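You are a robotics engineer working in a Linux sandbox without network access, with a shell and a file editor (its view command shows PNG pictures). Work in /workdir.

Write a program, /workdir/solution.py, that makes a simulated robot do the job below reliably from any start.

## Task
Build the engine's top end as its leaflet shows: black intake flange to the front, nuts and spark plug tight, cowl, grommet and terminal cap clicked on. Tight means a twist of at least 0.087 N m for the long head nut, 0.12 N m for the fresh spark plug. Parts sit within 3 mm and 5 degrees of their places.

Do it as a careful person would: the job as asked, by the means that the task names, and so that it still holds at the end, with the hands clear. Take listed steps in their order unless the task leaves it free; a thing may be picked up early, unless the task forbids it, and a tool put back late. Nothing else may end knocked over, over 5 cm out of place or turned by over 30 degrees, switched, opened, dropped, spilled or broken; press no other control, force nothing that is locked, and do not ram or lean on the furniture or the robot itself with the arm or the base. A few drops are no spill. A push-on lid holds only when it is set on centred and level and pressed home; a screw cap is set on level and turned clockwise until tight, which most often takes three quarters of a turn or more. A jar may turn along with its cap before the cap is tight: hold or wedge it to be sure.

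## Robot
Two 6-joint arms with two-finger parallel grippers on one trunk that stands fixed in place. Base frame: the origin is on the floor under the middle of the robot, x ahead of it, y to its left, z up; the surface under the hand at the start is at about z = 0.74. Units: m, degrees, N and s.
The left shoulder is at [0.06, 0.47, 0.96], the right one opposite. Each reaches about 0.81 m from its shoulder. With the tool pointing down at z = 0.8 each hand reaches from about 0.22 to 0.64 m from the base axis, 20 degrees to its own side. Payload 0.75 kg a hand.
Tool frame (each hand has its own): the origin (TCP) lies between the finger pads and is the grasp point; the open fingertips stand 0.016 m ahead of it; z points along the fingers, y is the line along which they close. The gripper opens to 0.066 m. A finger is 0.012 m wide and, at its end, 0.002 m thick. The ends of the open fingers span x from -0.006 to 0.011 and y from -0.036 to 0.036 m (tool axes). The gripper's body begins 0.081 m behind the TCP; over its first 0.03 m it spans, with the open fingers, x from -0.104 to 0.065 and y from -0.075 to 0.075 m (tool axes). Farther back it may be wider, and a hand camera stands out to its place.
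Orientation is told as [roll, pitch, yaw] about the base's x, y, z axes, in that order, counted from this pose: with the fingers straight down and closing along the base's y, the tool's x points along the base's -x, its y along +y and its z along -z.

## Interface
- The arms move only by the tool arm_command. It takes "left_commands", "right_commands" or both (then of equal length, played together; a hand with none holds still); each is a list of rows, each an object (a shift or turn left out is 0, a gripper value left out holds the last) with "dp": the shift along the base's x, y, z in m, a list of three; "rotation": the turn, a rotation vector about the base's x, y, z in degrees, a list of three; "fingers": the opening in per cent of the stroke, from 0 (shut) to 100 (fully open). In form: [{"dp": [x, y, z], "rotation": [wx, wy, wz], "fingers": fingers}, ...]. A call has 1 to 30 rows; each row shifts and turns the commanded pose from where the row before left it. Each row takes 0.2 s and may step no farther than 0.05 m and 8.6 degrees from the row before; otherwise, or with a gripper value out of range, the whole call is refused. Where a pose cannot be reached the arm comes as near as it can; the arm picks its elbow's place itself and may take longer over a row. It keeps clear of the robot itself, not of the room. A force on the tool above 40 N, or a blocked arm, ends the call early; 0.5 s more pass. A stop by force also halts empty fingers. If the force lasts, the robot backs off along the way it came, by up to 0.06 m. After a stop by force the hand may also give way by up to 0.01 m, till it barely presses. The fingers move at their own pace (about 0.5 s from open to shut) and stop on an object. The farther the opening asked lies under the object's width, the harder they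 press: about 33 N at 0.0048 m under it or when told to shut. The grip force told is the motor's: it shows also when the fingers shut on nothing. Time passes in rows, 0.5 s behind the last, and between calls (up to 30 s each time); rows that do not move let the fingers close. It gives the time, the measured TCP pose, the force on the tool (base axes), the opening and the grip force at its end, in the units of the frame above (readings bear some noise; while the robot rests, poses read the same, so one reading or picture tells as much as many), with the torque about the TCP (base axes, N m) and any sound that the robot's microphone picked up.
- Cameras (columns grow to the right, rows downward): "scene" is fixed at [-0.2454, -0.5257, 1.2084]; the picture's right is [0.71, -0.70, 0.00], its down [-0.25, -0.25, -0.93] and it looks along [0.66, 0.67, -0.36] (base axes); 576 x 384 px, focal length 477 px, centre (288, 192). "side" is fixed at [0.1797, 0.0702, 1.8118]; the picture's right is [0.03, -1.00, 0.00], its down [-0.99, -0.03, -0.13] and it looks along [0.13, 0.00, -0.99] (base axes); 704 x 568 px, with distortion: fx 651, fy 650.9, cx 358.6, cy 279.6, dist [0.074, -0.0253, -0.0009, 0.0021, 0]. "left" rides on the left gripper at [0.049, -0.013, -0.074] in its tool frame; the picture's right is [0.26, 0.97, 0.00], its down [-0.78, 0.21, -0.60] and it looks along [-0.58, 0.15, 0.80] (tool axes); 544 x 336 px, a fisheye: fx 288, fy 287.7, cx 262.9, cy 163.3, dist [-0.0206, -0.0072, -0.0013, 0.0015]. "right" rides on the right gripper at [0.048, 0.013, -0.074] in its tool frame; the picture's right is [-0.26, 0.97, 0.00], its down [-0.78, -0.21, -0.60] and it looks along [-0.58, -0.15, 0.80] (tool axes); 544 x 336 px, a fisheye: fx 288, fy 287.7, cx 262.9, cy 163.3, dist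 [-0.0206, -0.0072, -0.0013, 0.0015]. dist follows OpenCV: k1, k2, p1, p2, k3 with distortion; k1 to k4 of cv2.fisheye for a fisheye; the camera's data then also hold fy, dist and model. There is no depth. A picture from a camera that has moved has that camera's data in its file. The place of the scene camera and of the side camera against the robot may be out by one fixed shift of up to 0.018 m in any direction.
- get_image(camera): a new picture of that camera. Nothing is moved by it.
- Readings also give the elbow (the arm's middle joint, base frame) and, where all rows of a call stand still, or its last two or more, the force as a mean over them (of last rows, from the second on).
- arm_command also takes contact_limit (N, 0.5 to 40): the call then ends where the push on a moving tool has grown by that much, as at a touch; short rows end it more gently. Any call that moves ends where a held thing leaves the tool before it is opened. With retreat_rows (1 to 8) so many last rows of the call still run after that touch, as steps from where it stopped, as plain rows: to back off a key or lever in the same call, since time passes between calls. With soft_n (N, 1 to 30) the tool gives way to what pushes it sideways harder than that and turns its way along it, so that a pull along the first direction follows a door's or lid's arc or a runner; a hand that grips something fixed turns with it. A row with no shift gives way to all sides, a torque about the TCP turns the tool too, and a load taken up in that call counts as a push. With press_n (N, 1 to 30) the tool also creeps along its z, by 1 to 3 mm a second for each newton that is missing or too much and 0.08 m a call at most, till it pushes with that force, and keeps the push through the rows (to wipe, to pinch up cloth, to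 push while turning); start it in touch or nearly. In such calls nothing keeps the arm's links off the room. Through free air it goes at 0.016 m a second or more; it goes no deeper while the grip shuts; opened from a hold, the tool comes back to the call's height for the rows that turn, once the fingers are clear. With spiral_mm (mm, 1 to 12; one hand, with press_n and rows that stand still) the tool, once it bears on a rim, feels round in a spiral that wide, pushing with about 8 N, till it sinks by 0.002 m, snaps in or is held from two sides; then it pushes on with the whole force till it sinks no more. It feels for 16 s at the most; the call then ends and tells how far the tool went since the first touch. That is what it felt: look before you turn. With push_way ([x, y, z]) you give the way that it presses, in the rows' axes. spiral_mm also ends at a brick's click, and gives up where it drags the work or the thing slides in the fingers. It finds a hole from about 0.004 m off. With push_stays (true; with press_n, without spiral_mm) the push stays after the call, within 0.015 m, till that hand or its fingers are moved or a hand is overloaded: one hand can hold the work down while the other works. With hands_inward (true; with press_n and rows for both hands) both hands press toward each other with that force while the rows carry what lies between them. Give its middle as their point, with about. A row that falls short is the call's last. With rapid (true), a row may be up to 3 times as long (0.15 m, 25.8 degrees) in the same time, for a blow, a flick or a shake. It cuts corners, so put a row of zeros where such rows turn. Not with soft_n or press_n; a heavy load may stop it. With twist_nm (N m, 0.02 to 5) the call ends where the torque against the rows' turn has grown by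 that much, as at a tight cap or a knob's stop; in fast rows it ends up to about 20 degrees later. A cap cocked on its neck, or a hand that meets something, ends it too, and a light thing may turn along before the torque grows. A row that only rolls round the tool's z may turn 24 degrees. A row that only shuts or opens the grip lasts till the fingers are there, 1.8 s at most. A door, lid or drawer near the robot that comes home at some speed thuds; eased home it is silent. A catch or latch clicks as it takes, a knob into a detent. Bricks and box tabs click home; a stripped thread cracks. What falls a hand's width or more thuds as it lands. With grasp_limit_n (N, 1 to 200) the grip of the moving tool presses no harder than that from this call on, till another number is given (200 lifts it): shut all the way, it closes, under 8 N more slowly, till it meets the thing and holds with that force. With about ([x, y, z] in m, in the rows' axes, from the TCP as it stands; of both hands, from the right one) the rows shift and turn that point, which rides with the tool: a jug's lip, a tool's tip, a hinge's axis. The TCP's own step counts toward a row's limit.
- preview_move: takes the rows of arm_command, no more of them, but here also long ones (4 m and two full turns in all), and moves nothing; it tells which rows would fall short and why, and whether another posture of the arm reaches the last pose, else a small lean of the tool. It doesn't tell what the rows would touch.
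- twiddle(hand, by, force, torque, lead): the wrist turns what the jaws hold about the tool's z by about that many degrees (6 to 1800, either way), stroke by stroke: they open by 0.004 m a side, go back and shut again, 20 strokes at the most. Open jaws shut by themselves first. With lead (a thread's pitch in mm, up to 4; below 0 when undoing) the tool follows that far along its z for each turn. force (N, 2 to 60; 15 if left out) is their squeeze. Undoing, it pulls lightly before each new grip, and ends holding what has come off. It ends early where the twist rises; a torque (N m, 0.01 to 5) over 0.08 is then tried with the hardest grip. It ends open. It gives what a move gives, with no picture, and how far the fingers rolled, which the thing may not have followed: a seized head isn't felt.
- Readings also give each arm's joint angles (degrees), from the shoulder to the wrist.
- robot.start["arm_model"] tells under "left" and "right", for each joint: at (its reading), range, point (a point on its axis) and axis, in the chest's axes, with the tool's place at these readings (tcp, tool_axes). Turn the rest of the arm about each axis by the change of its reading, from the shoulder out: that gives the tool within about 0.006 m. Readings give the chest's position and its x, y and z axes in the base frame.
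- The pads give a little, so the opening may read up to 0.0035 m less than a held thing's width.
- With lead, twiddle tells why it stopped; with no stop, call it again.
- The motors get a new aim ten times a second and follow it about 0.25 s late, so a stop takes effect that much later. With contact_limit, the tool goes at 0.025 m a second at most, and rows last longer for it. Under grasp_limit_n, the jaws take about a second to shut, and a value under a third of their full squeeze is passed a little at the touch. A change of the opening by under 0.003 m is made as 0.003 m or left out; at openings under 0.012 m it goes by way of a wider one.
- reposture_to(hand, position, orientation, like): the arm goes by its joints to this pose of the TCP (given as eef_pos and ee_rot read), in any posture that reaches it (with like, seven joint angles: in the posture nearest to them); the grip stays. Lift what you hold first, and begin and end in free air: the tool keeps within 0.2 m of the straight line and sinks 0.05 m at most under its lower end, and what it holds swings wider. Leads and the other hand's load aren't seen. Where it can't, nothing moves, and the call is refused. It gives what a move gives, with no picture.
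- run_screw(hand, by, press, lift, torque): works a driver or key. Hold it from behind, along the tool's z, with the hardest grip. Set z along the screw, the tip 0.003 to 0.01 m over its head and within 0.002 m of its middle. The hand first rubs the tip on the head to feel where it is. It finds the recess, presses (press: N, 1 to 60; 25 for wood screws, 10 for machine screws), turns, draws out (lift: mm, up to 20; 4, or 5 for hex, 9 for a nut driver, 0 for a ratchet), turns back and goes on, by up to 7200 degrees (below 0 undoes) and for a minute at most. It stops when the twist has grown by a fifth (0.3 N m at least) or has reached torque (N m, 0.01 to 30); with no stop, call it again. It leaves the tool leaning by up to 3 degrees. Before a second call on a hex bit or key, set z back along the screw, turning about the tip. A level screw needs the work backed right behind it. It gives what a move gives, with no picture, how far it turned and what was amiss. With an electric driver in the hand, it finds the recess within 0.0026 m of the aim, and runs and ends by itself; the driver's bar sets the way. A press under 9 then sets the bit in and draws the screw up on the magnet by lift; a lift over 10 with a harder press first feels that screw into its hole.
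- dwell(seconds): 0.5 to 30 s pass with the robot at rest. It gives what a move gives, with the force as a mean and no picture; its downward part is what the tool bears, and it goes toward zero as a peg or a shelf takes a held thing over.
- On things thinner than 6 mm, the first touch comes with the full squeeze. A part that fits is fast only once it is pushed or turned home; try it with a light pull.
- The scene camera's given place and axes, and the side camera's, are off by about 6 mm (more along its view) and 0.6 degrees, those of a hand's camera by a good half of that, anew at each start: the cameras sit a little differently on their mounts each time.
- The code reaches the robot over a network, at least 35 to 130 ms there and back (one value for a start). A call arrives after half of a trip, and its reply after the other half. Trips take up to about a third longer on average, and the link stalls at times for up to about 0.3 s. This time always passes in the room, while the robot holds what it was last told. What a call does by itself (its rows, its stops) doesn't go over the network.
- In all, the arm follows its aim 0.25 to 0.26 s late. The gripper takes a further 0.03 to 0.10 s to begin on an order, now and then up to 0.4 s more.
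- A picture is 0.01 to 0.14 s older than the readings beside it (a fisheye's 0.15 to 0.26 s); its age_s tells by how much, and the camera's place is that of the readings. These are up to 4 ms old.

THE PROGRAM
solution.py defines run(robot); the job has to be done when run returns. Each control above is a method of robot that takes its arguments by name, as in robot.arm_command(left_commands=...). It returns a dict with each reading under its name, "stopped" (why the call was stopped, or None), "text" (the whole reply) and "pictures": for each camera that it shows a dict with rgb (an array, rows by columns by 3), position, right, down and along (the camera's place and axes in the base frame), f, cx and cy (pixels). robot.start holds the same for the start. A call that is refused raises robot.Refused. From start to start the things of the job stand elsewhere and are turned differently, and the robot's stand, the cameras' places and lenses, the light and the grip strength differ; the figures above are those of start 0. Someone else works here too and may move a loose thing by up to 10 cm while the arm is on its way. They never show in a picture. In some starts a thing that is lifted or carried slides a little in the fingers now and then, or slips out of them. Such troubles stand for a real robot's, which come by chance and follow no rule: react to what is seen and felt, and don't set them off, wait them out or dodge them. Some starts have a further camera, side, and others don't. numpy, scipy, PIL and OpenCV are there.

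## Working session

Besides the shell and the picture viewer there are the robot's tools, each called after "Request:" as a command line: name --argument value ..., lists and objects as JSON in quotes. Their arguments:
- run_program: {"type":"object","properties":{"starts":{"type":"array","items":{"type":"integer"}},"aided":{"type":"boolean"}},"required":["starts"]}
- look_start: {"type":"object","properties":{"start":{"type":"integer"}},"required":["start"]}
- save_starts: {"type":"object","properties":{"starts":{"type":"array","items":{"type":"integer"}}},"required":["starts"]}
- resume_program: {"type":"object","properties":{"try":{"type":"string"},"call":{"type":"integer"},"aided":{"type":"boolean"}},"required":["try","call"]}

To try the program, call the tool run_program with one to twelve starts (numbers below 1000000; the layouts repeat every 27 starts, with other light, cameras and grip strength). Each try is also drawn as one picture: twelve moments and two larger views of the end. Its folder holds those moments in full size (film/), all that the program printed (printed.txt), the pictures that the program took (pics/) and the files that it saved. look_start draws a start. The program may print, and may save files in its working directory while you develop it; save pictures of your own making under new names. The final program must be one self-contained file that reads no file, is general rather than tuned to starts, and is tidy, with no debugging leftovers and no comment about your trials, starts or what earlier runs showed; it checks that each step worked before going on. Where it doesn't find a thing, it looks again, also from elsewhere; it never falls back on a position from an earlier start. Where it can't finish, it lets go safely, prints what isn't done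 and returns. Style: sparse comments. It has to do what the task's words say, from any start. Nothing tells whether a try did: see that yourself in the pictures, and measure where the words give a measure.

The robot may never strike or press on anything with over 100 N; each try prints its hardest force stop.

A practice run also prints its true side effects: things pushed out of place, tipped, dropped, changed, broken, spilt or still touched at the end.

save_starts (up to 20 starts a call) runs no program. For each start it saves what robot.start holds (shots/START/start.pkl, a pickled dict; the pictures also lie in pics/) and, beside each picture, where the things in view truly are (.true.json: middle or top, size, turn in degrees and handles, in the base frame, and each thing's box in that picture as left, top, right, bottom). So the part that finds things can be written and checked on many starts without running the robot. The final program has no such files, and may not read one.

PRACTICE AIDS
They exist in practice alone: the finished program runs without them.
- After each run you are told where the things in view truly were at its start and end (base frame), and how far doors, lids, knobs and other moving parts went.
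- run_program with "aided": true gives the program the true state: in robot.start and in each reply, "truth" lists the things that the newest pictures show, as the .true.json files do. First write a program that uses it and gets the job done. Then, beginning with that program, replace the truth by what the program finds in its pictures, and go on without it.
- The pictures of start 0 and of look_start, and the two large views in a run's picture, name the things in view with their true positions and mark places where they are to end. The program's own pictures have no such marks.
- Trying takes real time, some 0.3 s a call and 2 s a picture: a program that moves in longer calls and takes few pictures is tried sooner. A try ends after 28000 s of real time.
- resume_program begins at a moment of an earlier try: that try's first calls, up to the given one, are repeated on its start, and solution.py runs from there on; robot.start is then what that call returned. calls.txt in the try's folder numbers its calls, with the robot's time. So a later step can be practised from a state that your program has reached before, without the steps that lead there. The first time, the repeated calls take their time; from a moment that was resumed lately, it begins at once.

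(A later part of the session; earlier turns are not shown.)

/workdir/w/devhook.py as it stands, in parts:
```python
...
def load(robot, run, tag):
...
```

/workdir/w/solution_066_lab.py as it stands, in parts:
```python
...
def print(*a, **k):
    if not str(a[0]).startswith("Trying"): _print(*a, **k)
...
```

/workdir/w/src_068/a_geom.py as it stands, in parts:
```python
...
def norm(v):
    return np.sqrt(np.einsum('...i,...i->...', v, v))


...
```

View /workdir/runs/068_start1017/film.png

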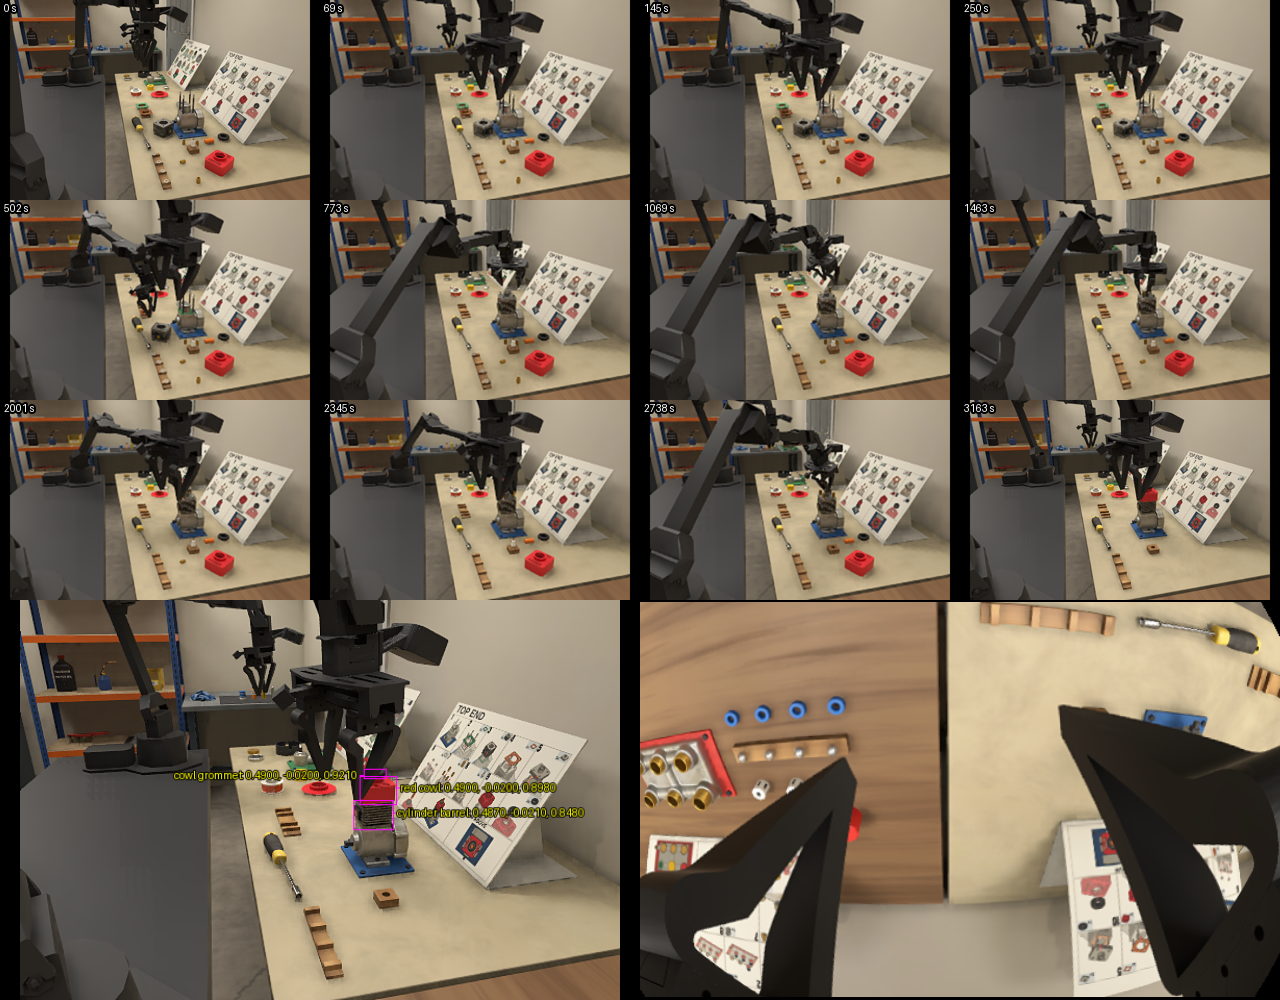

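Request:
run_program --starts '[1024,1025,1026,1027,1028,1029,1030,1031,1032,1033,1034,1035]'

```text
start 1024: the program ran to its end; ended at 3095 s after 2048 calls; force stops 0; side effects: none; picture: runs/069_start1024/film.png
truly, at the start (base frame, m): base gasket middle [0.355, 0.3, 0.756], turned -90.0 degrees; cylinder barrel middle [0.4, -0.027, 0.764], turned 107.0 degrees; copper head gasket middle [0.355, 0.205, 0.756], turned -95.0 degrees; cylinder head middle [0.44, 0.281, 0.754], turned -74.0 degrees; head washer middle [0.335, -0.129, 0.756], turned -90.0 degrees; head washer middle [0.33, -0.159, 0.747], turned -86.0 degrees; head washer middle [0.335, -0.217, 0.756], turned -90.0 degrees; head washer middle [0.335, -0.261, 0.756], turned -90.0 degrees; long head nut middle [0.5, -0.163, 0.748], turned -77.0 degrees; long head nut middle [0.374, -0.111, 0.748], turned -112.0 degrees; long head nut middle [0.289, -0.204, 0.748], turned -87.0 degrees; long head nut middle [0.373, -0.157, 0.748], turned -84.0 degrees; fresh spark plug middle [0.433, -0.139, 0.749], turned 100.0 degrees; red cowl middle [0.502, -0.238, 0.761], turned 44.0 degrees; cowl grommet middle [0.524, -0.079, 0.747], turned -91.0 degrees; terminal cap middle [0.581, -0.105, 0.756], turned -55.0 degrees
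truly, at the end (base frame, m): base gasket middle [0.49, 0.03, 0.823], turned -89.0 degrees; cylinder barrel middle [0.487, 0.03, 0.848], turned -89.0 degrees; copper head gasket middle [0.49, 0.03, 0.872], turned 90.0 degrees; cylinder head middle [0.489, 0.03, 0.887], turned -90.0 degrees; head washer middle [0.47, 0.011, 0.887], turned -46.0 degrees; head washer middle [0.51, 0.01, 0.887], turned 112.0 degrees; head washer middle [0.47, 0.05, 0.887], turned 104.0 degrees; head washer middle [0.509, 0.05, 0.887], turned -46.0 degrees; long head nut middle [0.47, 0.05, 0.896], turned 59.0 degrees; long head nut middle [0.51, 0.05, 0.896], turned -72.0 degrees; long head nut middle [0.47, 0.01, 0.896], turned -116.0 degrees; long head nut middle [0.51, 0.01, 0.896], turned -121.0 degrees; fresh spark plug middle [0.489, 0.03, 0.915], turned -100.0 degrees; red cowl middle [0.489, 0.03, 0.898], turned 89.0 degrees; cowl grommet middle [0.489, 0.03, 0.921], turned -92.0 degrees; terminal cap middle [0.489, 0.03, 0.938], turned -59.0 degrees
Trying again: the barrel slipped from the fingers.
Trying again: the copper gasket slipped from the fingers.
Trying again: the washer seems to have moved.
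The top end is built.

start 1025: the program ran to its end; ended at 2991 s after 1931 calls; force stops 0; side effects: none; picture: runs/069_start1025/film.png
truly, at the start (base frame, m): base gasket middle [0.305, 0.35, 0.756], turned -90.0 degrees; cylinder barrel middle [0.43, 0.187, 0.764], turned 55.0 degrees; copper head gasket middle [0.305, 0.26, 0.756], turned -90.0 degrees; cylinder head middle [0.402, 0.383, 0.754], turned 115.0 degrees; head washer middle [0.285, -0.079, 0.756], turned -90.0 degrees; head washer middle [0.285, -0.123, 0.756], turned -90.0 degrees; head washer middle [0.281, -0.179, 0.747], turned -89.0 degrees; head washer middle [0.285, -0.211, 0.756], turned -90.0 degrees; long head nut middle [0.366, -0.082, 0.748], turned -99.0 degrees; long head nut middle [0.393, -0.017, 0.748], turned -67.0 degrees; long head nut middle [0.325, -0.152, 0.748], turned -84.0 degrees; long head nut middle [0.246, -0.205, 0.748], turned -106.0 degrees; fresh spark plug middle [0.415, -0.07, 0.767], turned -90.0 degrees; red cowl middle [0.423, -0.191, 0.761], turned -71.0 degrees; cowl grommet middle [0.579, -0.074, 0.747], turned -18.0 degrees; terminal cap middle [0.5, -0.131, 0.749], turned 76.0 degrees
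truly, at the end (base frame, m): base gasket middle [0.439, 0.08, 0.823], turned -90.0 degrees; cylinder barrel middle [0.437, 0.08, 0.848], turned -90.0 degrees; copper head gasket middle [0.439, 0.079, 0.872], turned -90.0 degrees; cylinder head middle [0.44, 0.081, 0.887], turned 90.0 degrees; head washer middle [0.42, 0.06, 0.887], turned 149.0 degrees; head washer middle [0.42, 0.1, 0.887], turned 82.0 degrees; head washer middle [0.46, 0.06, 0.887], turned -44.0 degrees; head washer middle [0.46, 0.1, 0.887], turned 134.0 degrees; long head nut middle [0.46, 0.1, 0.896], turned -64.0 degrees; long head nut middle [0.46, 0.06, 0.896], turned 19.0 degrees; long head nut middle [0.42, 0.1, 0.896], turned -162.0 degrees; fresh spark plug middle [0.44, 0.081, 0.915], turned -120.0 degrees; red cowl middle [0.44, 0.081, 0.898], turned 90.0 degrees; cowl grommet middle [0.44, 0.081, 0.921], turned -17.0 degrees; terminal cap middle [0.44, 0.081, 0.938], turned -126.0 degrees; valve seat middle [0.39, -0.394, 0.744], turned -90.0 degrees
Trying again: the barrel slipped from the fingers.
The top end is built.

start 1026: the program ran to its end; ended at 3203 s after 2144 calls; force stops 0; side effects: none; picture: runs/069_start1026/film.png
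truly, at the start (base frame, m): base gasket middle [0.305, 0.3, 0.756], turned -90.0 degrees; cylinder barrel middle [0.309, 0.404, 0.764], turned -166.0 degrees; copper head gasket middle [0.304, 0.21, 0.756], turned -88.0 degrees; cylinder head middle [0.531, 0.213, 0.754], turned 114.0 degrees; head washer middle [0.281, -0.141, 0.747], turned -85.0 degrees; head washer middle [0.285, -0.173, 0.756], turned -90.0 degrees; head washer middle [0.284, -0.205, 0.747], turned -88.0 degrees; head washer middle [0.285, -0.251, 0.751], turned -88.0 degrees; long head nut middle [0.427, -0.07, 0.748], turned -81.0 degrees; long head nut middle [0.264, -0.065, 0.748], turned -127.0 degrees; long head nut middle [0.351, -0.142, 0.748], turned -102.0 degrees; long head nut middle [0.319, -0.155, 0.748], turned -92.0 degrees; fresh spark plug middle [0.415, -0.12, 0.767], turned -90.0 degrees; red cowl middle [0.45, -0.223, 0.761], turned 48.0 degrees; cowl grommet middle [0.507, -0.106, 0.747], turned -97.0 degrees; terminal cap middle [0.56, -0.138, 0.756], turned -68.0 degrees
truly, at the end (base frame, m): base gasket middle [0.44, 0.031, 0.823], turned -90.0 degrees; cylinder barrel middle [0.437, 0.03, 0.848], turned -90.0 degrees; copper head gasket middle [0.441, 0.03, 0.872], turned -90.0 degrees; cylinder head middle [0.44, 0.029, 0.887], turned 89.0 degrees; head washer middle [0.42, 0.05, 0.887], turned -53.0 degrees; head washer middle [0.46, 0.05, 0.887], turned 114.0 degrees; head washer middle [0.46, 0.01, 0.887], turned 111.0 degrees; head washer middle [0.419, 0.01, 0.887], turned -118.0 degrees; long head nut middle [0.46, 0.01, 0.896], turned 3.0 degrees; long head nut middle [0.42, 0.05, 0.896], turned -28.0 degrees; long head nut middle [0.42, 0.01,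 0.896], turned -97.0 degrees; long head nut middle [0.46, 0.05, 0.896], turned -22.0 degrees; fresh spark plug middle [0.44, 0.029, 0.915], turned 0.0 degrees; red cowl middle [0.44, 0.029, 0.898], turned 89.0 degrees; cowl grommet middle [0.44, 0.029, 0.921], turned -70.0 degrees; terminal cap middle [0.44, 0.029, 0.938], turned -38.0 degrees
Trying again: the barrel is no longer where it was.
Trying again: the copper gasket slipped from the fingers.
Trying again: the washer slipped from the fingers.
Trying again: the washer slipped from the fingers.
Trying again: the grommet slipped from the fingers.
The top end is built.

start 1027: the program ran to its end; ended at 2968 s after 1879 calls; force stops 0; side effects: none; picture: runs/069_start1027/film.png
truly, at the start (base frame, m): base gasket middle [0.305, 0.3, 0.756], turned -90.0 degrees; cylinder barrel middle [0.407, 0.168, 0.764], turned 163.0 degrees; copper head gasket middle [0.305, 0.21, 0.756], turned -90.0 degrees; cylinder head middle [0.418, 0.285, 0.754], turned -75.0 degrees; head washer middle [0.285, -0.129, 0.756], turned -90.0 degrees; head washer middle [0.282, -0.188, 0.747], turned -92.0 degrees; head washer middle [0.285, -0.217, 0.756], turned -90.0 degrees; head washer middle [0.285, -0.261, 0.756], turned -90.0 degrees; long head nut middle [0.366, -0.06, 0.745], turned -141.0 degrees; long head nut middle [0.341, -0.101, 0.748], turned -62.0 degrees; long head nut middle [0.349, -0.183, 0.748], turned -114.0 degrees; long head nut middle [0.354, -0.273, 0.745], turned 169.0 degrees; fresh spark plug middle [0.415, -0.12, 0.767], turned -90.0 degrees; red cowl middle [0.433, -0.194, 0.761], turned -93.0 degrees; cowl grommet middle [0.5, -0.08, 0.747], turned -88.0 degrees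; terminal cap middle [0.463, -0.262, 0.756], turned -69.0 degrees
truly, at the end (base frame, m): base gasket middle [0.44, 0.03, 0.823], turned -90.0 degrees; cylinder barrel middle [0.437, 0.03, 0.848], turned -91.0 degrees; copper head gasket middle [0.44, 0.029, 0.872], turned -90.0 degrees; cylinder head middle [0.44, 0.029, 0.887], turned -91.0 degrees; head washer middle [0.42, 0.01, 0.887], turned -55.0 degrees; head washer middle [0.46, 0.01, 0.887], turned -94.0 degrees; head washer middle [0.46, 0.05, 0.887], turned 133.0 degrees; head washer middle [0.42, 0.05, 0.887], turned 102.0 degrees; long head nut middle [0.46, 0.01, 0.896], turned -17.0 degrees; long head nut middle [0.42, 0.01, 0.896], turned 22.0 degrees; long head nut middle [0.46, 0.05, 0.896], turned 69.0 degrees; long head nut middle [0.42, 0.05, 0.896], turned -126.0 degrees; fresh spark plug middle [0.44, 0.029, 0.915], turned 1.0 degrees; red cowl middle [0.44, 0.029, 0.898], turned -91.0 degrees; cowl grommet middle [0.44, 0.029, 0.921], turned -90.0 degrees; terminal cap middle [0.44, 0.029, 0.938], turned -82.0 degrees
The top end is built.

start 1028: the program ran to its end; ended at 3227 s after 2044 calls; force stops 0; side effects: none; picture: runs/069_start1028/film.png
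truly, at the start (base frame, m): base gasket middle [0.41, 0.241, 0.755], turned -93.0 degrees; cylinder barrel middle [0.63, 0.108, 0.764], turned -116.0 degrees; copper head gasket middle [0.403, 0.161, 0.756], turned -89.0 degrees; cylinder head middle [0.549, 0.26, 0.754], turned -14.0 degrees; head washer middle [0.385, -0.179, 0.756], turned -90.0 degrees; head washer middle [0.385, -0.223, 0.756], turned -90.0 degrees; head washer middle [0.388, -0.255, 0.747], turned -95.0 degrees; head washer middle [0.385, -0.311, 0.756], turned -90.0 degrees; long head nut middle [0.476, -0.105, 0.745], turned -70.0 degrees; long head nut middle [0.558, -0.127, 0.745], turned 104.0 degrees; long head nut middle [0.441, -0.159, 0.748], turned -113.0 degrees; long head nut middle [0.531, -0.322, 0.745], turned -89.0 degrees; fresh spark plug middle [0.515, -0.17, 0.767], turned -90.0 degrees; red cowl middle [0.506, -0.248, 0.761], turned -81.0 degrees; cowl grommet middle [0.596, -0.184, 0.747], turned 154.0 degrees; terminal cap middle [0.66, -0.203, 0.749], turned 107.0 degrees
truly, at the end (base frame, m): base gasket middle [0.539, -0.019, 0.823], turned -90.0 degrees; cylinder barrel middle [0.538, -0.02, 0.848], turned -91.0 degrees; copper head gasket middle [0.54, -0.021, 0.872], turned -90.0 degrees; cylinder head middle [0.54, -0.021, 0.887], turned -90.0 degrees; head washer middle [0.56, 0.0, 0.887], turned 134.0 degrees; head washer middle [0.52, -0.04, 0.887], turned -68.0 degrees; head washer middle [0.56, -0.04, 0.887], turned 51.0 degrees; head washer middle [0.52, 0.0, 0.887], turned 104.0 degrees; long head nut middle [0.52, 0.0, 0.896], turned -57.0 degrees; long head nut middle [0.56, -0.04, 0.896], turned -118.0 degrees; long head nut middle [0.56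, 0.0, 0.896], turned 5.0 degrees; long head nut middle [0.52, -0.04, 0.896], turned -112.0 degrees; fresh spark plug middle [0.54, -0.021, 0.915], turned -14.0 degrees; red cowl middle [0.54, -0.021, 0.898], turned -90.0 degrees; cowl grommet middle [0.54, -0.021, 0.921], turned 169.0 degrees; terminal cap middle [0.54, -0.021, 0.938], turned -108.0 degrees
The top end is built.

start 1029: the program ran to its end; ended at 3156 s after 2022 calls; force stops 0; side effects: none; picture: runs/069_start1029/film.png
truly, at the start (base frame, m): base gasket middle [0.305, 0.3, 0.756], turned -90.0 degrees; cylinder barrel middle [0.408, 0.139, 0.764], turned -94.0 degrees; copper head gasket middle [0.305, 0.21, 0.756], turned -90.0 degrees; cylinder head middle [0.504, 0.331, 0.754], turned -72.0 degrees; head washer middle [0.285, -0.129, 0.756], turned -90.0 degrees; head washer middle [0.285, -0.173, 0.756], turned -90.0 degrees; head washer middle [0.284, -0.23, 0.747], turned -76.0 degrees; head washer middle [0.285, -0.261, 0.756], turned -90.0 degrees; long head nut middle [0.369, -0.14, 0.748], turned -85.0 degrees; long head nut middle [0.349, -0.182, 0.745], turned 177.0 degrees; long head nut middle [0.424, -0.178, 0.748], turned -92.0 degrees; long head nut middle [0.225, -0.141, 0.748], turned -91.0 degrees; fresh spark plug middle [0.415, -0.12, 0.767], turned -90.0 degrees; red cowl middle [0.445, -0.248, 0.761], turned -81.0 degrees; cowl grommet middle [0.537, -0.063, 0.747], turned -108.0 degrees; terminal cap middle [0.63, -0.148, 0.749], turned 27.0 degrees
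truly, at the end (base frame, m): base gasket middle [0.44, 0.03, 0.823], turned -89.0 degrees; cylinder barrel middle [0.437, 0.03, 0.848], turned -90.0 degrees; copper head gasket middle [0.44, 0.03, 0.872], turned -90.0 degrees; cylinder head middle [0.441, 0.03, 0.887], turned -90.0 degrees; head washer middle [0.42, 0.05, 0.887], turned -166.0 degrees; head washer middle [0.42, 0.01, 0.887], turned 127.0 degrees; head washer middle [0.46, 0.01, 0.887], turned 112.0 degrees; head washer middle [0.46, 0.05, 0.887], turned 149.0 degrees; long head nut middle [0.42, 0.01, 0.896], turned -56.0 degrees; long head nut middle [0.46, 0.01, 0.896], turned -16.0 degrees; long head nut middle [0.46, 0.05, 0.896], turned 62.0 degrees; long head nut middle [0.42, 0.05, 0.896], turned -162.0 degrees; fresh spark plug middle [0.441, 0.03, 0.915], turned 1.0 degrees; red cowl middle [0.441, 0.03, 0.898], turned -90.0 degrees; cowl grommet middle [0.441, 0.03, 0.921], turned -113.0 degrees; terminal cap middle [0.441, 0.03, 0.938], turned 145.0 degrees
Trying again: the cowl is no longer where it was.
The top end is built.

start 1030: the program ran to its end; ended at 2874 s after 1871 calls; force stops 0; side effects: none; picture: runs/069_start1030/film.png
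truly, at the start (base frame, m): base gasket middle [0.355, 0.25, 0.756], turned -90.0 degrees; cylinder barrel middle [0.488, 0.148, 0.764], turned 98.0 degrees; copper head gasket middle [0.355, 0.16, 0.756], turned -90.0 degrees; cylinder head middle [0.484, 0.265, 0.754], turned -14.0 degrees; head washer middle [0.335, -0.179, 0.756], turned -90.0 degrees; head washer middle [0.335, -0.223, 0.756], turned -90.0 degrees; head washer middle [0.335, -0.267, 0.756], turned -90.0 degrees; head washer middle [0.335, -0.311, 0.756], turned -90.0 degrees; long head nut middle [0.518, -0.12, 0.745], turned 139.0 degrees; long head nut middle [0.512, -0.195, 0.748], turned -96.0 degrees; long head nut middle [0.294, -0.261, 0.748], turned -53.0 degrees; long head nut middle [0.283, -0.204, 0.748], turned -72.0 degrees; fresh spark plug middle [0.465, -0.17, 0.767], turned -90.0 degrees; red cowl middle [0.49, -0.285, 0.761], turned -126.0 degrees; cowl grommet middle [0.609, -0.062, 0.747], turned -76.0 degrees; terminal cap middle [0.571, -0.293, 0.756], turned -119.0 degrees
truly, at the end (base frame, m): base gasket middle [0.49, -0.019, 0.823], turned 90.0 degrees; cylinder barrel middle [0.487, -0.02, 0.848], turned -90.0 degrees; copper head gasket middle [0.489, -0.02, 0.872], turned 90.0 degrees; cylinder head middle [0.49, -0.02, 0.887], turned -90.0 degrees; head washer middle [0.47, -0.04, 0.887], turned -47.0 degrees; head washer middle [0.509, 0.0, 0.887], turned 135.0 degrees; head washer middle [0.509, -0.04, 0.887], turned -180.0 degrees; long head nut middle [0.47, -0.04, 0.896], turned -53.0 degrees; long head nut middle [0.51, 0.0, 0.896], turned -114.0 degrees; long head nut middle [0.47, 0.0, 0.896], turned -120.0 degrees; fresh spark plug middle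 [0.49, -0.02, 0.915], turned -15.0 degrees; red cowl middle [0.49, -0.02, 0.898], turned -89.0 degrees; cowl grommet middle [0.49, -0.02, 0.921], turned -164.0 degrees; terminal cap middle [0.49, -0.02, 0.938], turned -74.0 degrees; wound line spool middle [0.35, 0.445, 0.759], turned -90.0 degrees; spool cover middle [0.48, 0.41, 0.75], turned -90.0 degrees
The top end is built.

start 1031: the program ran to its end; ended at 2823 s after 1852 calls; force stops 0; side effects: none; picture: runs/069_start1031/film.png
truly, at the start (base frame, m): base gasket middle [0.305, 0.25, 0.756], turned -90.0 degrees; cylinder barrel middle [0.423, 0.116, 0.764], turned 26.0 degrees; copper head gasket middle [0.305, 0.16, 0.756], turned -90.0 degrees; cylinder head middle [0.513, 0.237, 0.754], turned 164.0 degrees; head washer middle [0.285, -0.179, 0.756], turned -90.0 degrees; head washer middle [0.285, -0.223, 0.756], turned -90.0 degrees; head washer middle [0.285, -0.267, 0.756], turned -90.0 degrees; head washer middle [0.285, -0.311, 0.756], turned -90.0 degrees; long head nut middle [0.364, -0.19, 0.748], turned -111.0 degrees; long head nut middle [0.374, -0.107, 0.748], turned -95.0 degrees; long head nut middle [0.273, -0.135, 0.748], turned -74.0 degrees; long head nut middle [0.348, -0.253, 0.745], turned 90.0 degrees; fresh spark plug middle [0.415, -0.199, 0.749], turned 177.0 degrees; red cowl middle [0.435, -0.299, 0.761], turned -77.0 degrees; cowl grommet middle [0.548, -0.117, 0.747], turned -99.0 degrees; terminal cap middle [0.485, -0.201, 0.749], turned -111.0 degrees
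truly, at the end (base frame, m): base gasket middle [0.44, -0.02, 0.823], turned 90.0 degrees; cylinder barrel middle [0.437, -0.02, 0.848], turned -90.0 degrees; cylinder head middle [0.44, -0.021, 0.887], turned 90.0 degrees; head washer middle [0.46, -0.04, 0.887], turned 73.0 degrees; head washer middle [0.42, 0.0, 0.887], turned 73.0 degrees; head washer middle [0.46, 0.0, 0.887], turned 134.0 degrees; head washer middle [0.42, -0.039, 0.887], turned 104.0 degrees; long head nut middle [0.46, 0.0, 0.896], turned -114.0 degrees; long head nut middle [0.42, 0.0, 0.896], turned 3.0 degrees; long head nut middle [0.42, -0.04, 0.896], turned -112.0 degrees; long head nut middle [0.46, -0.04, 0.896], turned -102.0 degrees; fresh spark plug middle [0.44, -0.021, 0.915], turned -31.0 degrees; red cowl middle [0.44, -0.021, 0.898], turned -89.0 degrees; cowl grommet middle [0.44, -0.021, 0.921], turned -98.0 degrees; terminal cap middle [0.44, -0.021, 0.938], turned -66.0 degrees; wound line spool middle [0.3, 0.445, 0.759], turned -90.0 degrees
The top end is built.

start 1032: the program ran to its end; ended at 3414 s after 2091 calls; force stops 0; side effects: none; picture: runs/069_start1032/film.png
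truly, at the start (base frame, m): base gasket middle [0.306, 0.257, 0.756], turned -88.0 degrees; cylinder barrel middle [0.534, 0.265, 0.764], turned -66.0 degrees; copper head gasket middle [0.305, 0.16, 0.756], turned -90.0 degrees; cylinder head middle [0.424, 0.289, 0.754], turned 166.0 degrees; head washer middle [0.285, -0.179, 0.756], turned -90.0 degrees; head washer middle [0.288, -0.21, 0.747], turned -88.0 degrees; head washer middle [0.286, -0.252, 0.747], turned -89.0 degrees; head washer middle [0.285, -0.296, 0.747], turned -77.0 degrees; long head nut middle [0.233, -0.061, 0.748], turned -127.0 degrees; long head nut middle [0.33, -0.17, 0.748], turned -79.0 degrees; long head nut middle [0.365, -0.179, 0.748], turned -85.0 degrees; long head nut middle [0.335, -0.29, 0.745], turned -144.0 degrees; fresh spark plug middle [0.415, -0.17, 0.767], turned -90.0 degrees; red cowl middle [0.416, -0.27, 0.761], turned -142.0 degrees; cowl grommet middle [0.527, -0.171, 0.747], turned -83.0 degrees; terminal cap middle [0.553, -0.264, 0.756], turned -97.0 degrees
truly, at the end (base frame, m): base gasket middle [0.439, -0.02, 0.823], turned 89.0 degrees; cylinder barrel middle [0.436, -0.02, 0.848], turned -91.0 degrees; copper head gasket middle [0.439, -0.021, 0.872], turned -90.0 degrees; cylinder head middle [0.44, -0.021, 0.887], turned 89.0 degrees; head washer middle [0.46, 0.0, 0.887], turned 147.0 degrees; head washer middle [0.459, -0.04, 0.887], turned 93.0 degrees; head washer middle [0.42, 0.0, 0.887], turned -88.0 degrees; head washer middle [0.42, -0.04, 0.887], turned -99.0 degrees; long head nut middle [0.42, 0.0, 0.896], turned 16.0 degrees; long head nut middle [0.42, -0.04, 0.896], turned -36.0 degrees; long head nut middle [0.46, 0.0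, 0.896], turned 6.0 degrees; long head nut middle [0.46, -0.04, 0.896], turned -138.0 degrees; fresh spark plug middle [0.44, -0.021, 0.915], turned -60.0 degrees; red cowl middle [0.44, -0.021, 0.898], turned -90.0 degrees; cowl grommet middle [0.44, -0.021, 0.921], turned -68.0 degrees; terminal cap middle [0.44, -0.021, 0.938], turned -143.0 degrees
Trying again: the washer slipped from the fingers.
Trying again: the terminal cap slipped from the fingers.
The top end is built.

start 1033: the program ran to its end; ended at 3199 s after 2094 calls; force stops 0; side effects: none; picture: runs/069_start1033/film.png
truly, at the start (base frame, m): base gasket middle [0.403, 0.196, 0.756], turned -94.0 degrees; cylinder barrel middle [0.596, 0.061, 0.764], turned -140.0 degrees; copper head gasket middle [0.405, 0.11, 0.756], turned -90.0 degrees; cylinder head middle [0.55, 0.219, 0.754], turned 139.0 degrees; head washer middle [0.385, -0.229, 0.756], turned -90.0 degrees; head washer middle [0.382, -0.287, 0.747], turned -90.0 degrees; head washer middle [0.383, -0.326, 0.752], turned -89.0 degrees; head washer middle [0.385, -0.361, 0.756], turned -90.0 degrees; long head nut middle [0.449, -0.215, 0.745], turned -132.0 degrees; long head nut middle [0.344, -0.21, 0.748], turned -87.0 degrees; long head nut middle [0.439, -0.288, 0.748], turned -110.0 degrees; long head nut middle [0.476, -0.258, 0.748], turned -95.0 degrees; fresh spark plug middle [0.515, -0.22, 0.767], turned -90.0 degrees; red cowl middle [0.544, -0.314, 0.761], turned 2.0 degrees; cowl grommet middle [0.631, -0.183, 0.747], turned -55.0 degrees; terminal cap middle [0.672, -0.286, 0.756], turned -55.0 degrees
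truly, at the end (base frame, m): base gasket middle [0.54, -0.07, 0.823], turned -90.0 degrees; cylinder barrel middle [0.536, -0.07, 0.848], turned -90.0 degrees; copper head gasket middle [0.54, -0.069, 0.872], turned -90.0 degrees; cylinder head middle [0.54, -0.07, 0.887], turned 89.0 degrees; head washer middle [0.519, -0.09, 0.887], turned -48.0 degrees; head washer middle [0.52, -0.05, 0.887], turned 178.0 degrees; head washer middle [0.56, -0.09, 0.887], turned 6.0 degrees; head washer middle [0.559, -0.05, 0.887], turned 148.0 degrees; long head nut middle [0.52, -0.05, 0.896], turned -165.0 degrees; long head nut middle [0.56, -0.05, 0.896], turned 15.0 degrees; long head nut middle [0.56, -0.09, 0.896], turned 43.0 degrees; long head nut middle [0.52, -0.09, 0.896], turned 7.0 degrees; fresh spark plug middle [0.54, -0.07, 0.915], turned -15.0 degrees; red cowl middle [0.54, -0.07, 0.898], turned 89.0 degrees; cowl grommet middle [0.54, -0.07, 0.921], turned -57.0 degrees; terminal cap middle [0.54, -0.07, 0.938], turned -24.0 degrees
Trying again: the nut is no longer where it was.
Trying again: the grommet slipped from the fingers.
The top end is built.

start 1034: the program ran to its end; ended at 2988 s after 1940 calls; force stops 0; side effects: none; picture: runs/069_start1034/film.png
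truly, at the start (base frame, m): base gasket middle [0.355, 0.3, 0.756], turned -90.0 degrees; cylinder barrel middle [0.47, 0.189, 0.764], turned -116.0 degrees; copper head gasket middle [0.355, 0.21, 0.756], turned -90.0 degrees; cylinder head middle [0.665, 0.211, 0.754], turned 5.0 degrees; head washer middle [0.329, -0.142, 0.747], turned -87.0 degrees; head washer middle [0.335, -0.173, 0.756], turned -90.0 degrees; head washer middle [0.335, -0.217, 0.756], turned -90.0 degrees; head washer middle [0.339, -0.248, 0.747], turned -95.0 degrees; long head nut middle [0.416, -0.012, 0.748], turned -93.0 degrees; long head nut middle [0.385, -0.205, 0.748], turned -104.0 degrees; long head nut middle [0.371, -0.252, 0.745], turned -28.0 degrees; long head nut middle [0.379, -0.13, 0.748], turned -115.0 degrees; fresh spark plug middle [0.44, -0.102, 0.749], turned -111.0 degrees; red cowl middle [0.467, -0.232, 0.761], turned -143.0 degrees; cowl grommet middle [0.527, -0.125, 0.747], turned -109.0 degrees; terminal cap middle [0.58, -0.117, 0.756], turned -88.0 degrees
truly, at the end (base frame, m): base gasket middle [0.489, 0.03, 0.823], turned -89.0 degrees; cylinder barrel middle [0.486, 0.03, 0.848], turned -89.0 degrees; copper head gasket middle [0.491, 0.029, 0.872], turned -90.0 degrees; cylinder head middle [0.489, 0.031, 0.887], turned -90.0 degrees; head washer middle [0.47, 0.05, 0.887], turned 4.0 degrees; head washer middle [0.51, 0.051, 0.887], turned 110.0 degrees; head washer middle [0.47, 0.01, 0.887], turned -47.0 degrees; head washer middle [0.51, 0.01, 0.887], turned 71.0 degrees; long head nut middle [0.47, 0.05, 0.896], turned -51.0 degrees; long head nut middle [0.51, 0.05, 0.896], turned 10.0 degrees; long head nut middle [0.51, 0.01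, 0.896], turned -69.0 degrees; long head nut middle [0.47, 0.01, 0.896], turned -164.0 degrees; fresh spark plug middle [0.489, 0.031, 0.915], turned -90.0 degrees; red cowl middle [0.489, 0.031, 0.898], turned 91.0 degrees; cowl grommet middle [0.489, 0.031, 0.921], turned -121.0 degrees; terminal cap middle [0.489, 0.031, 0.938], turned -77.0 degrees
The top end is built.

start 1035: the program ran to its end; ended at 3118 s after 2015 calls; force stops 0; side effects: none; picture: runs/069_start1035/film.png
truly, at the start (base frame, m): base gasket middle [0.355, 0.2, 0.756], turned -90.0 degrees; cylinder barrel middle [0.446, 0.144, 0.764], turned -70.0 degrees; copper head gasket middle [0.356, 0.114, 0.756], turned -86.0 degrees; cylinder head middle [0.331, 0.293, 0.754], turned 174.0 degrees; head washer middle [0.335, -0.229, 0.756], turned -90.0 degrees; head washer middle [0.335, -0.273, 0.756], turned -90.0 degrees; head washer middle [0.332, -0.328, 0.75], turned -95.0 degrees; head washer middle [0.335, -0.361, 0.756], turned -90.0 degrees; long head nut middle [0.476, -0.169, 0.748], turned -101.0 degrees; long head nut middle [0.28, -0.234, 0.748], turned -67.0 degrees; long head nut middle [0.286, -0.276, 0.745], turned -169.0 degrees; long head nut middle [0.446, -0.276, 0.745], turned -167.0 degrees; fresh spark plug middle [0.465, -0.22, 0.767], turned -90.0 degrees; red cowl middle [0.485, -0.354, 0.761], turned -86.0 degrees; cowl grommet middle [0.579, -0.166, 0.747], turned -58.0 degrees; terminal cap middle [0.704, -0.267, 0.749], turned 40.0 degrees
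truly, at the end (base frame, m): base gasket middle [0.49, -0.07, 0.823], turned -90.0 degrees; cylinder barrel middle [0.488, -0.07, 0.848], turned -90.0 degrees; copper head gasket middle [0.489, -0.069, 0.872], turned -90.0 degrees; cylinder head middle [0.49, -0.07, 0.887], turned 90.0 degrees; head washer middle [0.47, -0.089, 0.887], turned -45.0 degrees; head washer middle [0.51, -0.049, 0.887], turned 133.0 degrees; head washer middle [0.51, -0.089, 0.887], turned -29.0 degrees; head washer middle [0.47, -0.049, 0.887], turned 75.0 degrees; long head nut middle [0.47, -0.09, 0.896], turned -79.0 degrees; long head nut middle [0.51, -0.05, 0.896], turned -159.0 degrees; long head nut middle [0.51, -0.09, 0.896], turned -138.0 degrees; long head nut middle [0.47, -0.05, 0.896], turned -127.0 degrees; fresh spark plug middle [0.49, -0.07, 0.915], turned -135.0 degrees; red cowl middle [0.49, -0.07, 0.898], turned -90.0 degrees; cowl grommet middle [0.49, -0.07, 0.921], turned -87.0 degrees; terminal cap middle [0.49, -0.07, 0.938], turned -150.0 degrees
Trying again: the head slipped from the fingers.
Trying again: the washer has turned in the fingers.
Trying again: the grommet slipped from the fingers.
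The top end is built.
```

```bash
cd /workdir && cmp solution.py w/solution_068.py && echo same; cat w/at.py; for s in 1025 1030 1031; do echo == $s; ls runs/069_start$s/pics | wc -l; ls runs/069_start$s/pics | head -5; ls runs/069_start$s/pics | tail -4; ls runs/069_start$s/film; done; head -5 runs/069_start1025/calls.txt | cut -c1-250
```

```text
same
# at.py run start x y z (base, mm) from to [n] [R]: crops of the program's pictures round a point
import sys,glob,json,cv2,numpy as np
run,start=int(sys.argv[1]),sys.argv[2]; P=np.array(sys.argv[3:6],float)/1e3; a,b=int(sys.argv[6]),int(sys.argv[7]); n=int(sys.argv[8]) if sys.argv[8:] else 8; R=float(sys.argv[9]) if sys.argv[9:] else 45
out=[]
for f in glob.glob('/workdir/runs/%03d_start%s/pics/*.json'%(run,start)):
    k=int(f.split('/')[-1].split('_')[0]); c=json.load(open(f))
    if not a<=k<=b or 'position' not in c: continue
    d=P-c['position']; x,y,z=[d@c[w] for w in('right','down','along')]; th=np.arctan2(np.hypot(x,y),z); s=288*th/np.hypot(x,y); u,v=c['cx']+s*x,c['cy']+s*y
    if 30<u<514 and 20<v<250: out.append((np.linalg.norm(d),k,f,u,v))
ims=[]
for d,k,f,u,v in sorted(sorted(out)[:n],key=lambda o:o[1]):
    im=cv2.imread(f[:-4]+'png'); s=160/(R*.288/d); A=np.array([[-s,0,160+s*u],[0,-s,160+s*v]]); t=cv2.warpAffine(im,A,(320,320),flags=cv2.INTER_CUBIC); t=((t/255.)**.75*255).astype(np.uint8)
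    cv2.putText(t,f.split('/')[-1][:-5],(4,16),0,.55,(0,255,255),2); ims.append(t)
while len(ims)%4: ims.append(ims[0]*0)
cv2.imwrite('/workdir/w/m.png',np.vstack([np.hstack(ims[i:i+4]) for i in range(0,len(ims),4)]))
== 1025
556
000_left.json
000_left.png
000_right.json
000_right.png
000_scene.json
872_right.json
872_right.png
879_left.json
879_left.png
00_0s.png
01_70s.png
02_116s.png
03_259s.png
04_504s.png
05_768s.png
06_965s.png
07_1326s.png
08_1807s.png
09_2342s.png
10_2597s.png
11_2991s.png
== 1030
552
000_left.json
000_left.png
000_right.json
000_right.png
000_scene.json
996_right.json
996_right.png
997_left.json
997_left.png
00_0s.png
01_69s.png
02_114s.png
03_253s.png
04_488s.png
05_762s.png
06_946s.png
07_1297s.png
08_1772s.png
09_2297s.png
10_2549s.png
11_2874s.png
== 1031
556
000_left.json
000_left.png
000_right.json
000_right.png
000_scene.json
969_left.json
969_left.png
976_right.json
976_right.png
00_0s.png
01_69s.png
02_116s.png
03_253s.png
04_490s.png
05_751s.png
06_930s.png
07_1270s.png
08_1735s.png
09_2247s.png
10_2491s.png
11_2823s.png
1 1.4 s reposture_to
2 3.3 s reposture_to
3 4.3 s arm_command
4 5.3 s dwell
5 5.5 s get_image
```

```bash
cd /workdir && cat > w/seq.py <<'EOF'
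# seq.py run start x y z (mm) from to n R out: crops round a point, spread over time
import sys,glob,json,cv2,numpy as np
run,start=int(sys.argv[1]),sys.argv[2]; P=np.array(sys.argv[3:6],float)/1e3; a,b,n=map(int,sys.argv[6:9]); R=float(sys.argv[9])
out=[]
for f in glob.glob('/workdir/runs/%03d_start%s/pics/*.json'%(run,start)):
    k=int(f.split('/')[-1].split('_')[0]); c=json.load(open(f))
    if not a<=k<=b or 'position' not in c or not('left' in f or 'right' in f): continue
    d=P-c['position']; x,y,z=[d@c[w] for w in('right','down','along')]; th=np.arctan2(np.hypot(x,y),z); s=288*th/np.hypot(x,y); u,v=c['cx']+s*x,c['cy']+s*y
    if 30<u<514 and 20<v<250 and np.linalg.norm(d)<.3: out.append((k,np.linalg.norm(d),f,u,v))
out.sort(); print(len(out))
ims=[]; S=220
for i in sorted(set(np.linspace(0,len(out)-1,n).round().astype(int))):
    k,d,f,u,v=out[i]
    im=cv2.imread(f[:-4]+'png'); s=S/2/(R*.288/d); A=np.array([[-s,0,S/2+s*u],[0,-s,S/2+s*v]]); t=cv2.warpAffine(im,A,(S,S),flags=cv2.INTER_CUBIC); t=((t/255.)**.75*255).astype(np.uint8)
    cv2.putText(t,f.split('/')[-1][:-5],(4,16),0,.5,(0,255,255),1); ims.append(t)
while len(ims)%6: ims.append(ims[0]*0)
cv2.imwrite(sys.argv[10],np.vstack([np.hstack(ims[i:i+6]) for i in range(0,len(ims),6)]))
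EOF
python w/seq.py 69 1025 440 80 895 400 2000 30 50 w/s1025.png
python w/seq.py 69 1030 490 -20 895 280 2000 30 50 w/s1030.png
python w/seq.py 69 1031 440 -20 872 100 330 24 50 w/s1031.png
```

```text
132
150
24
```

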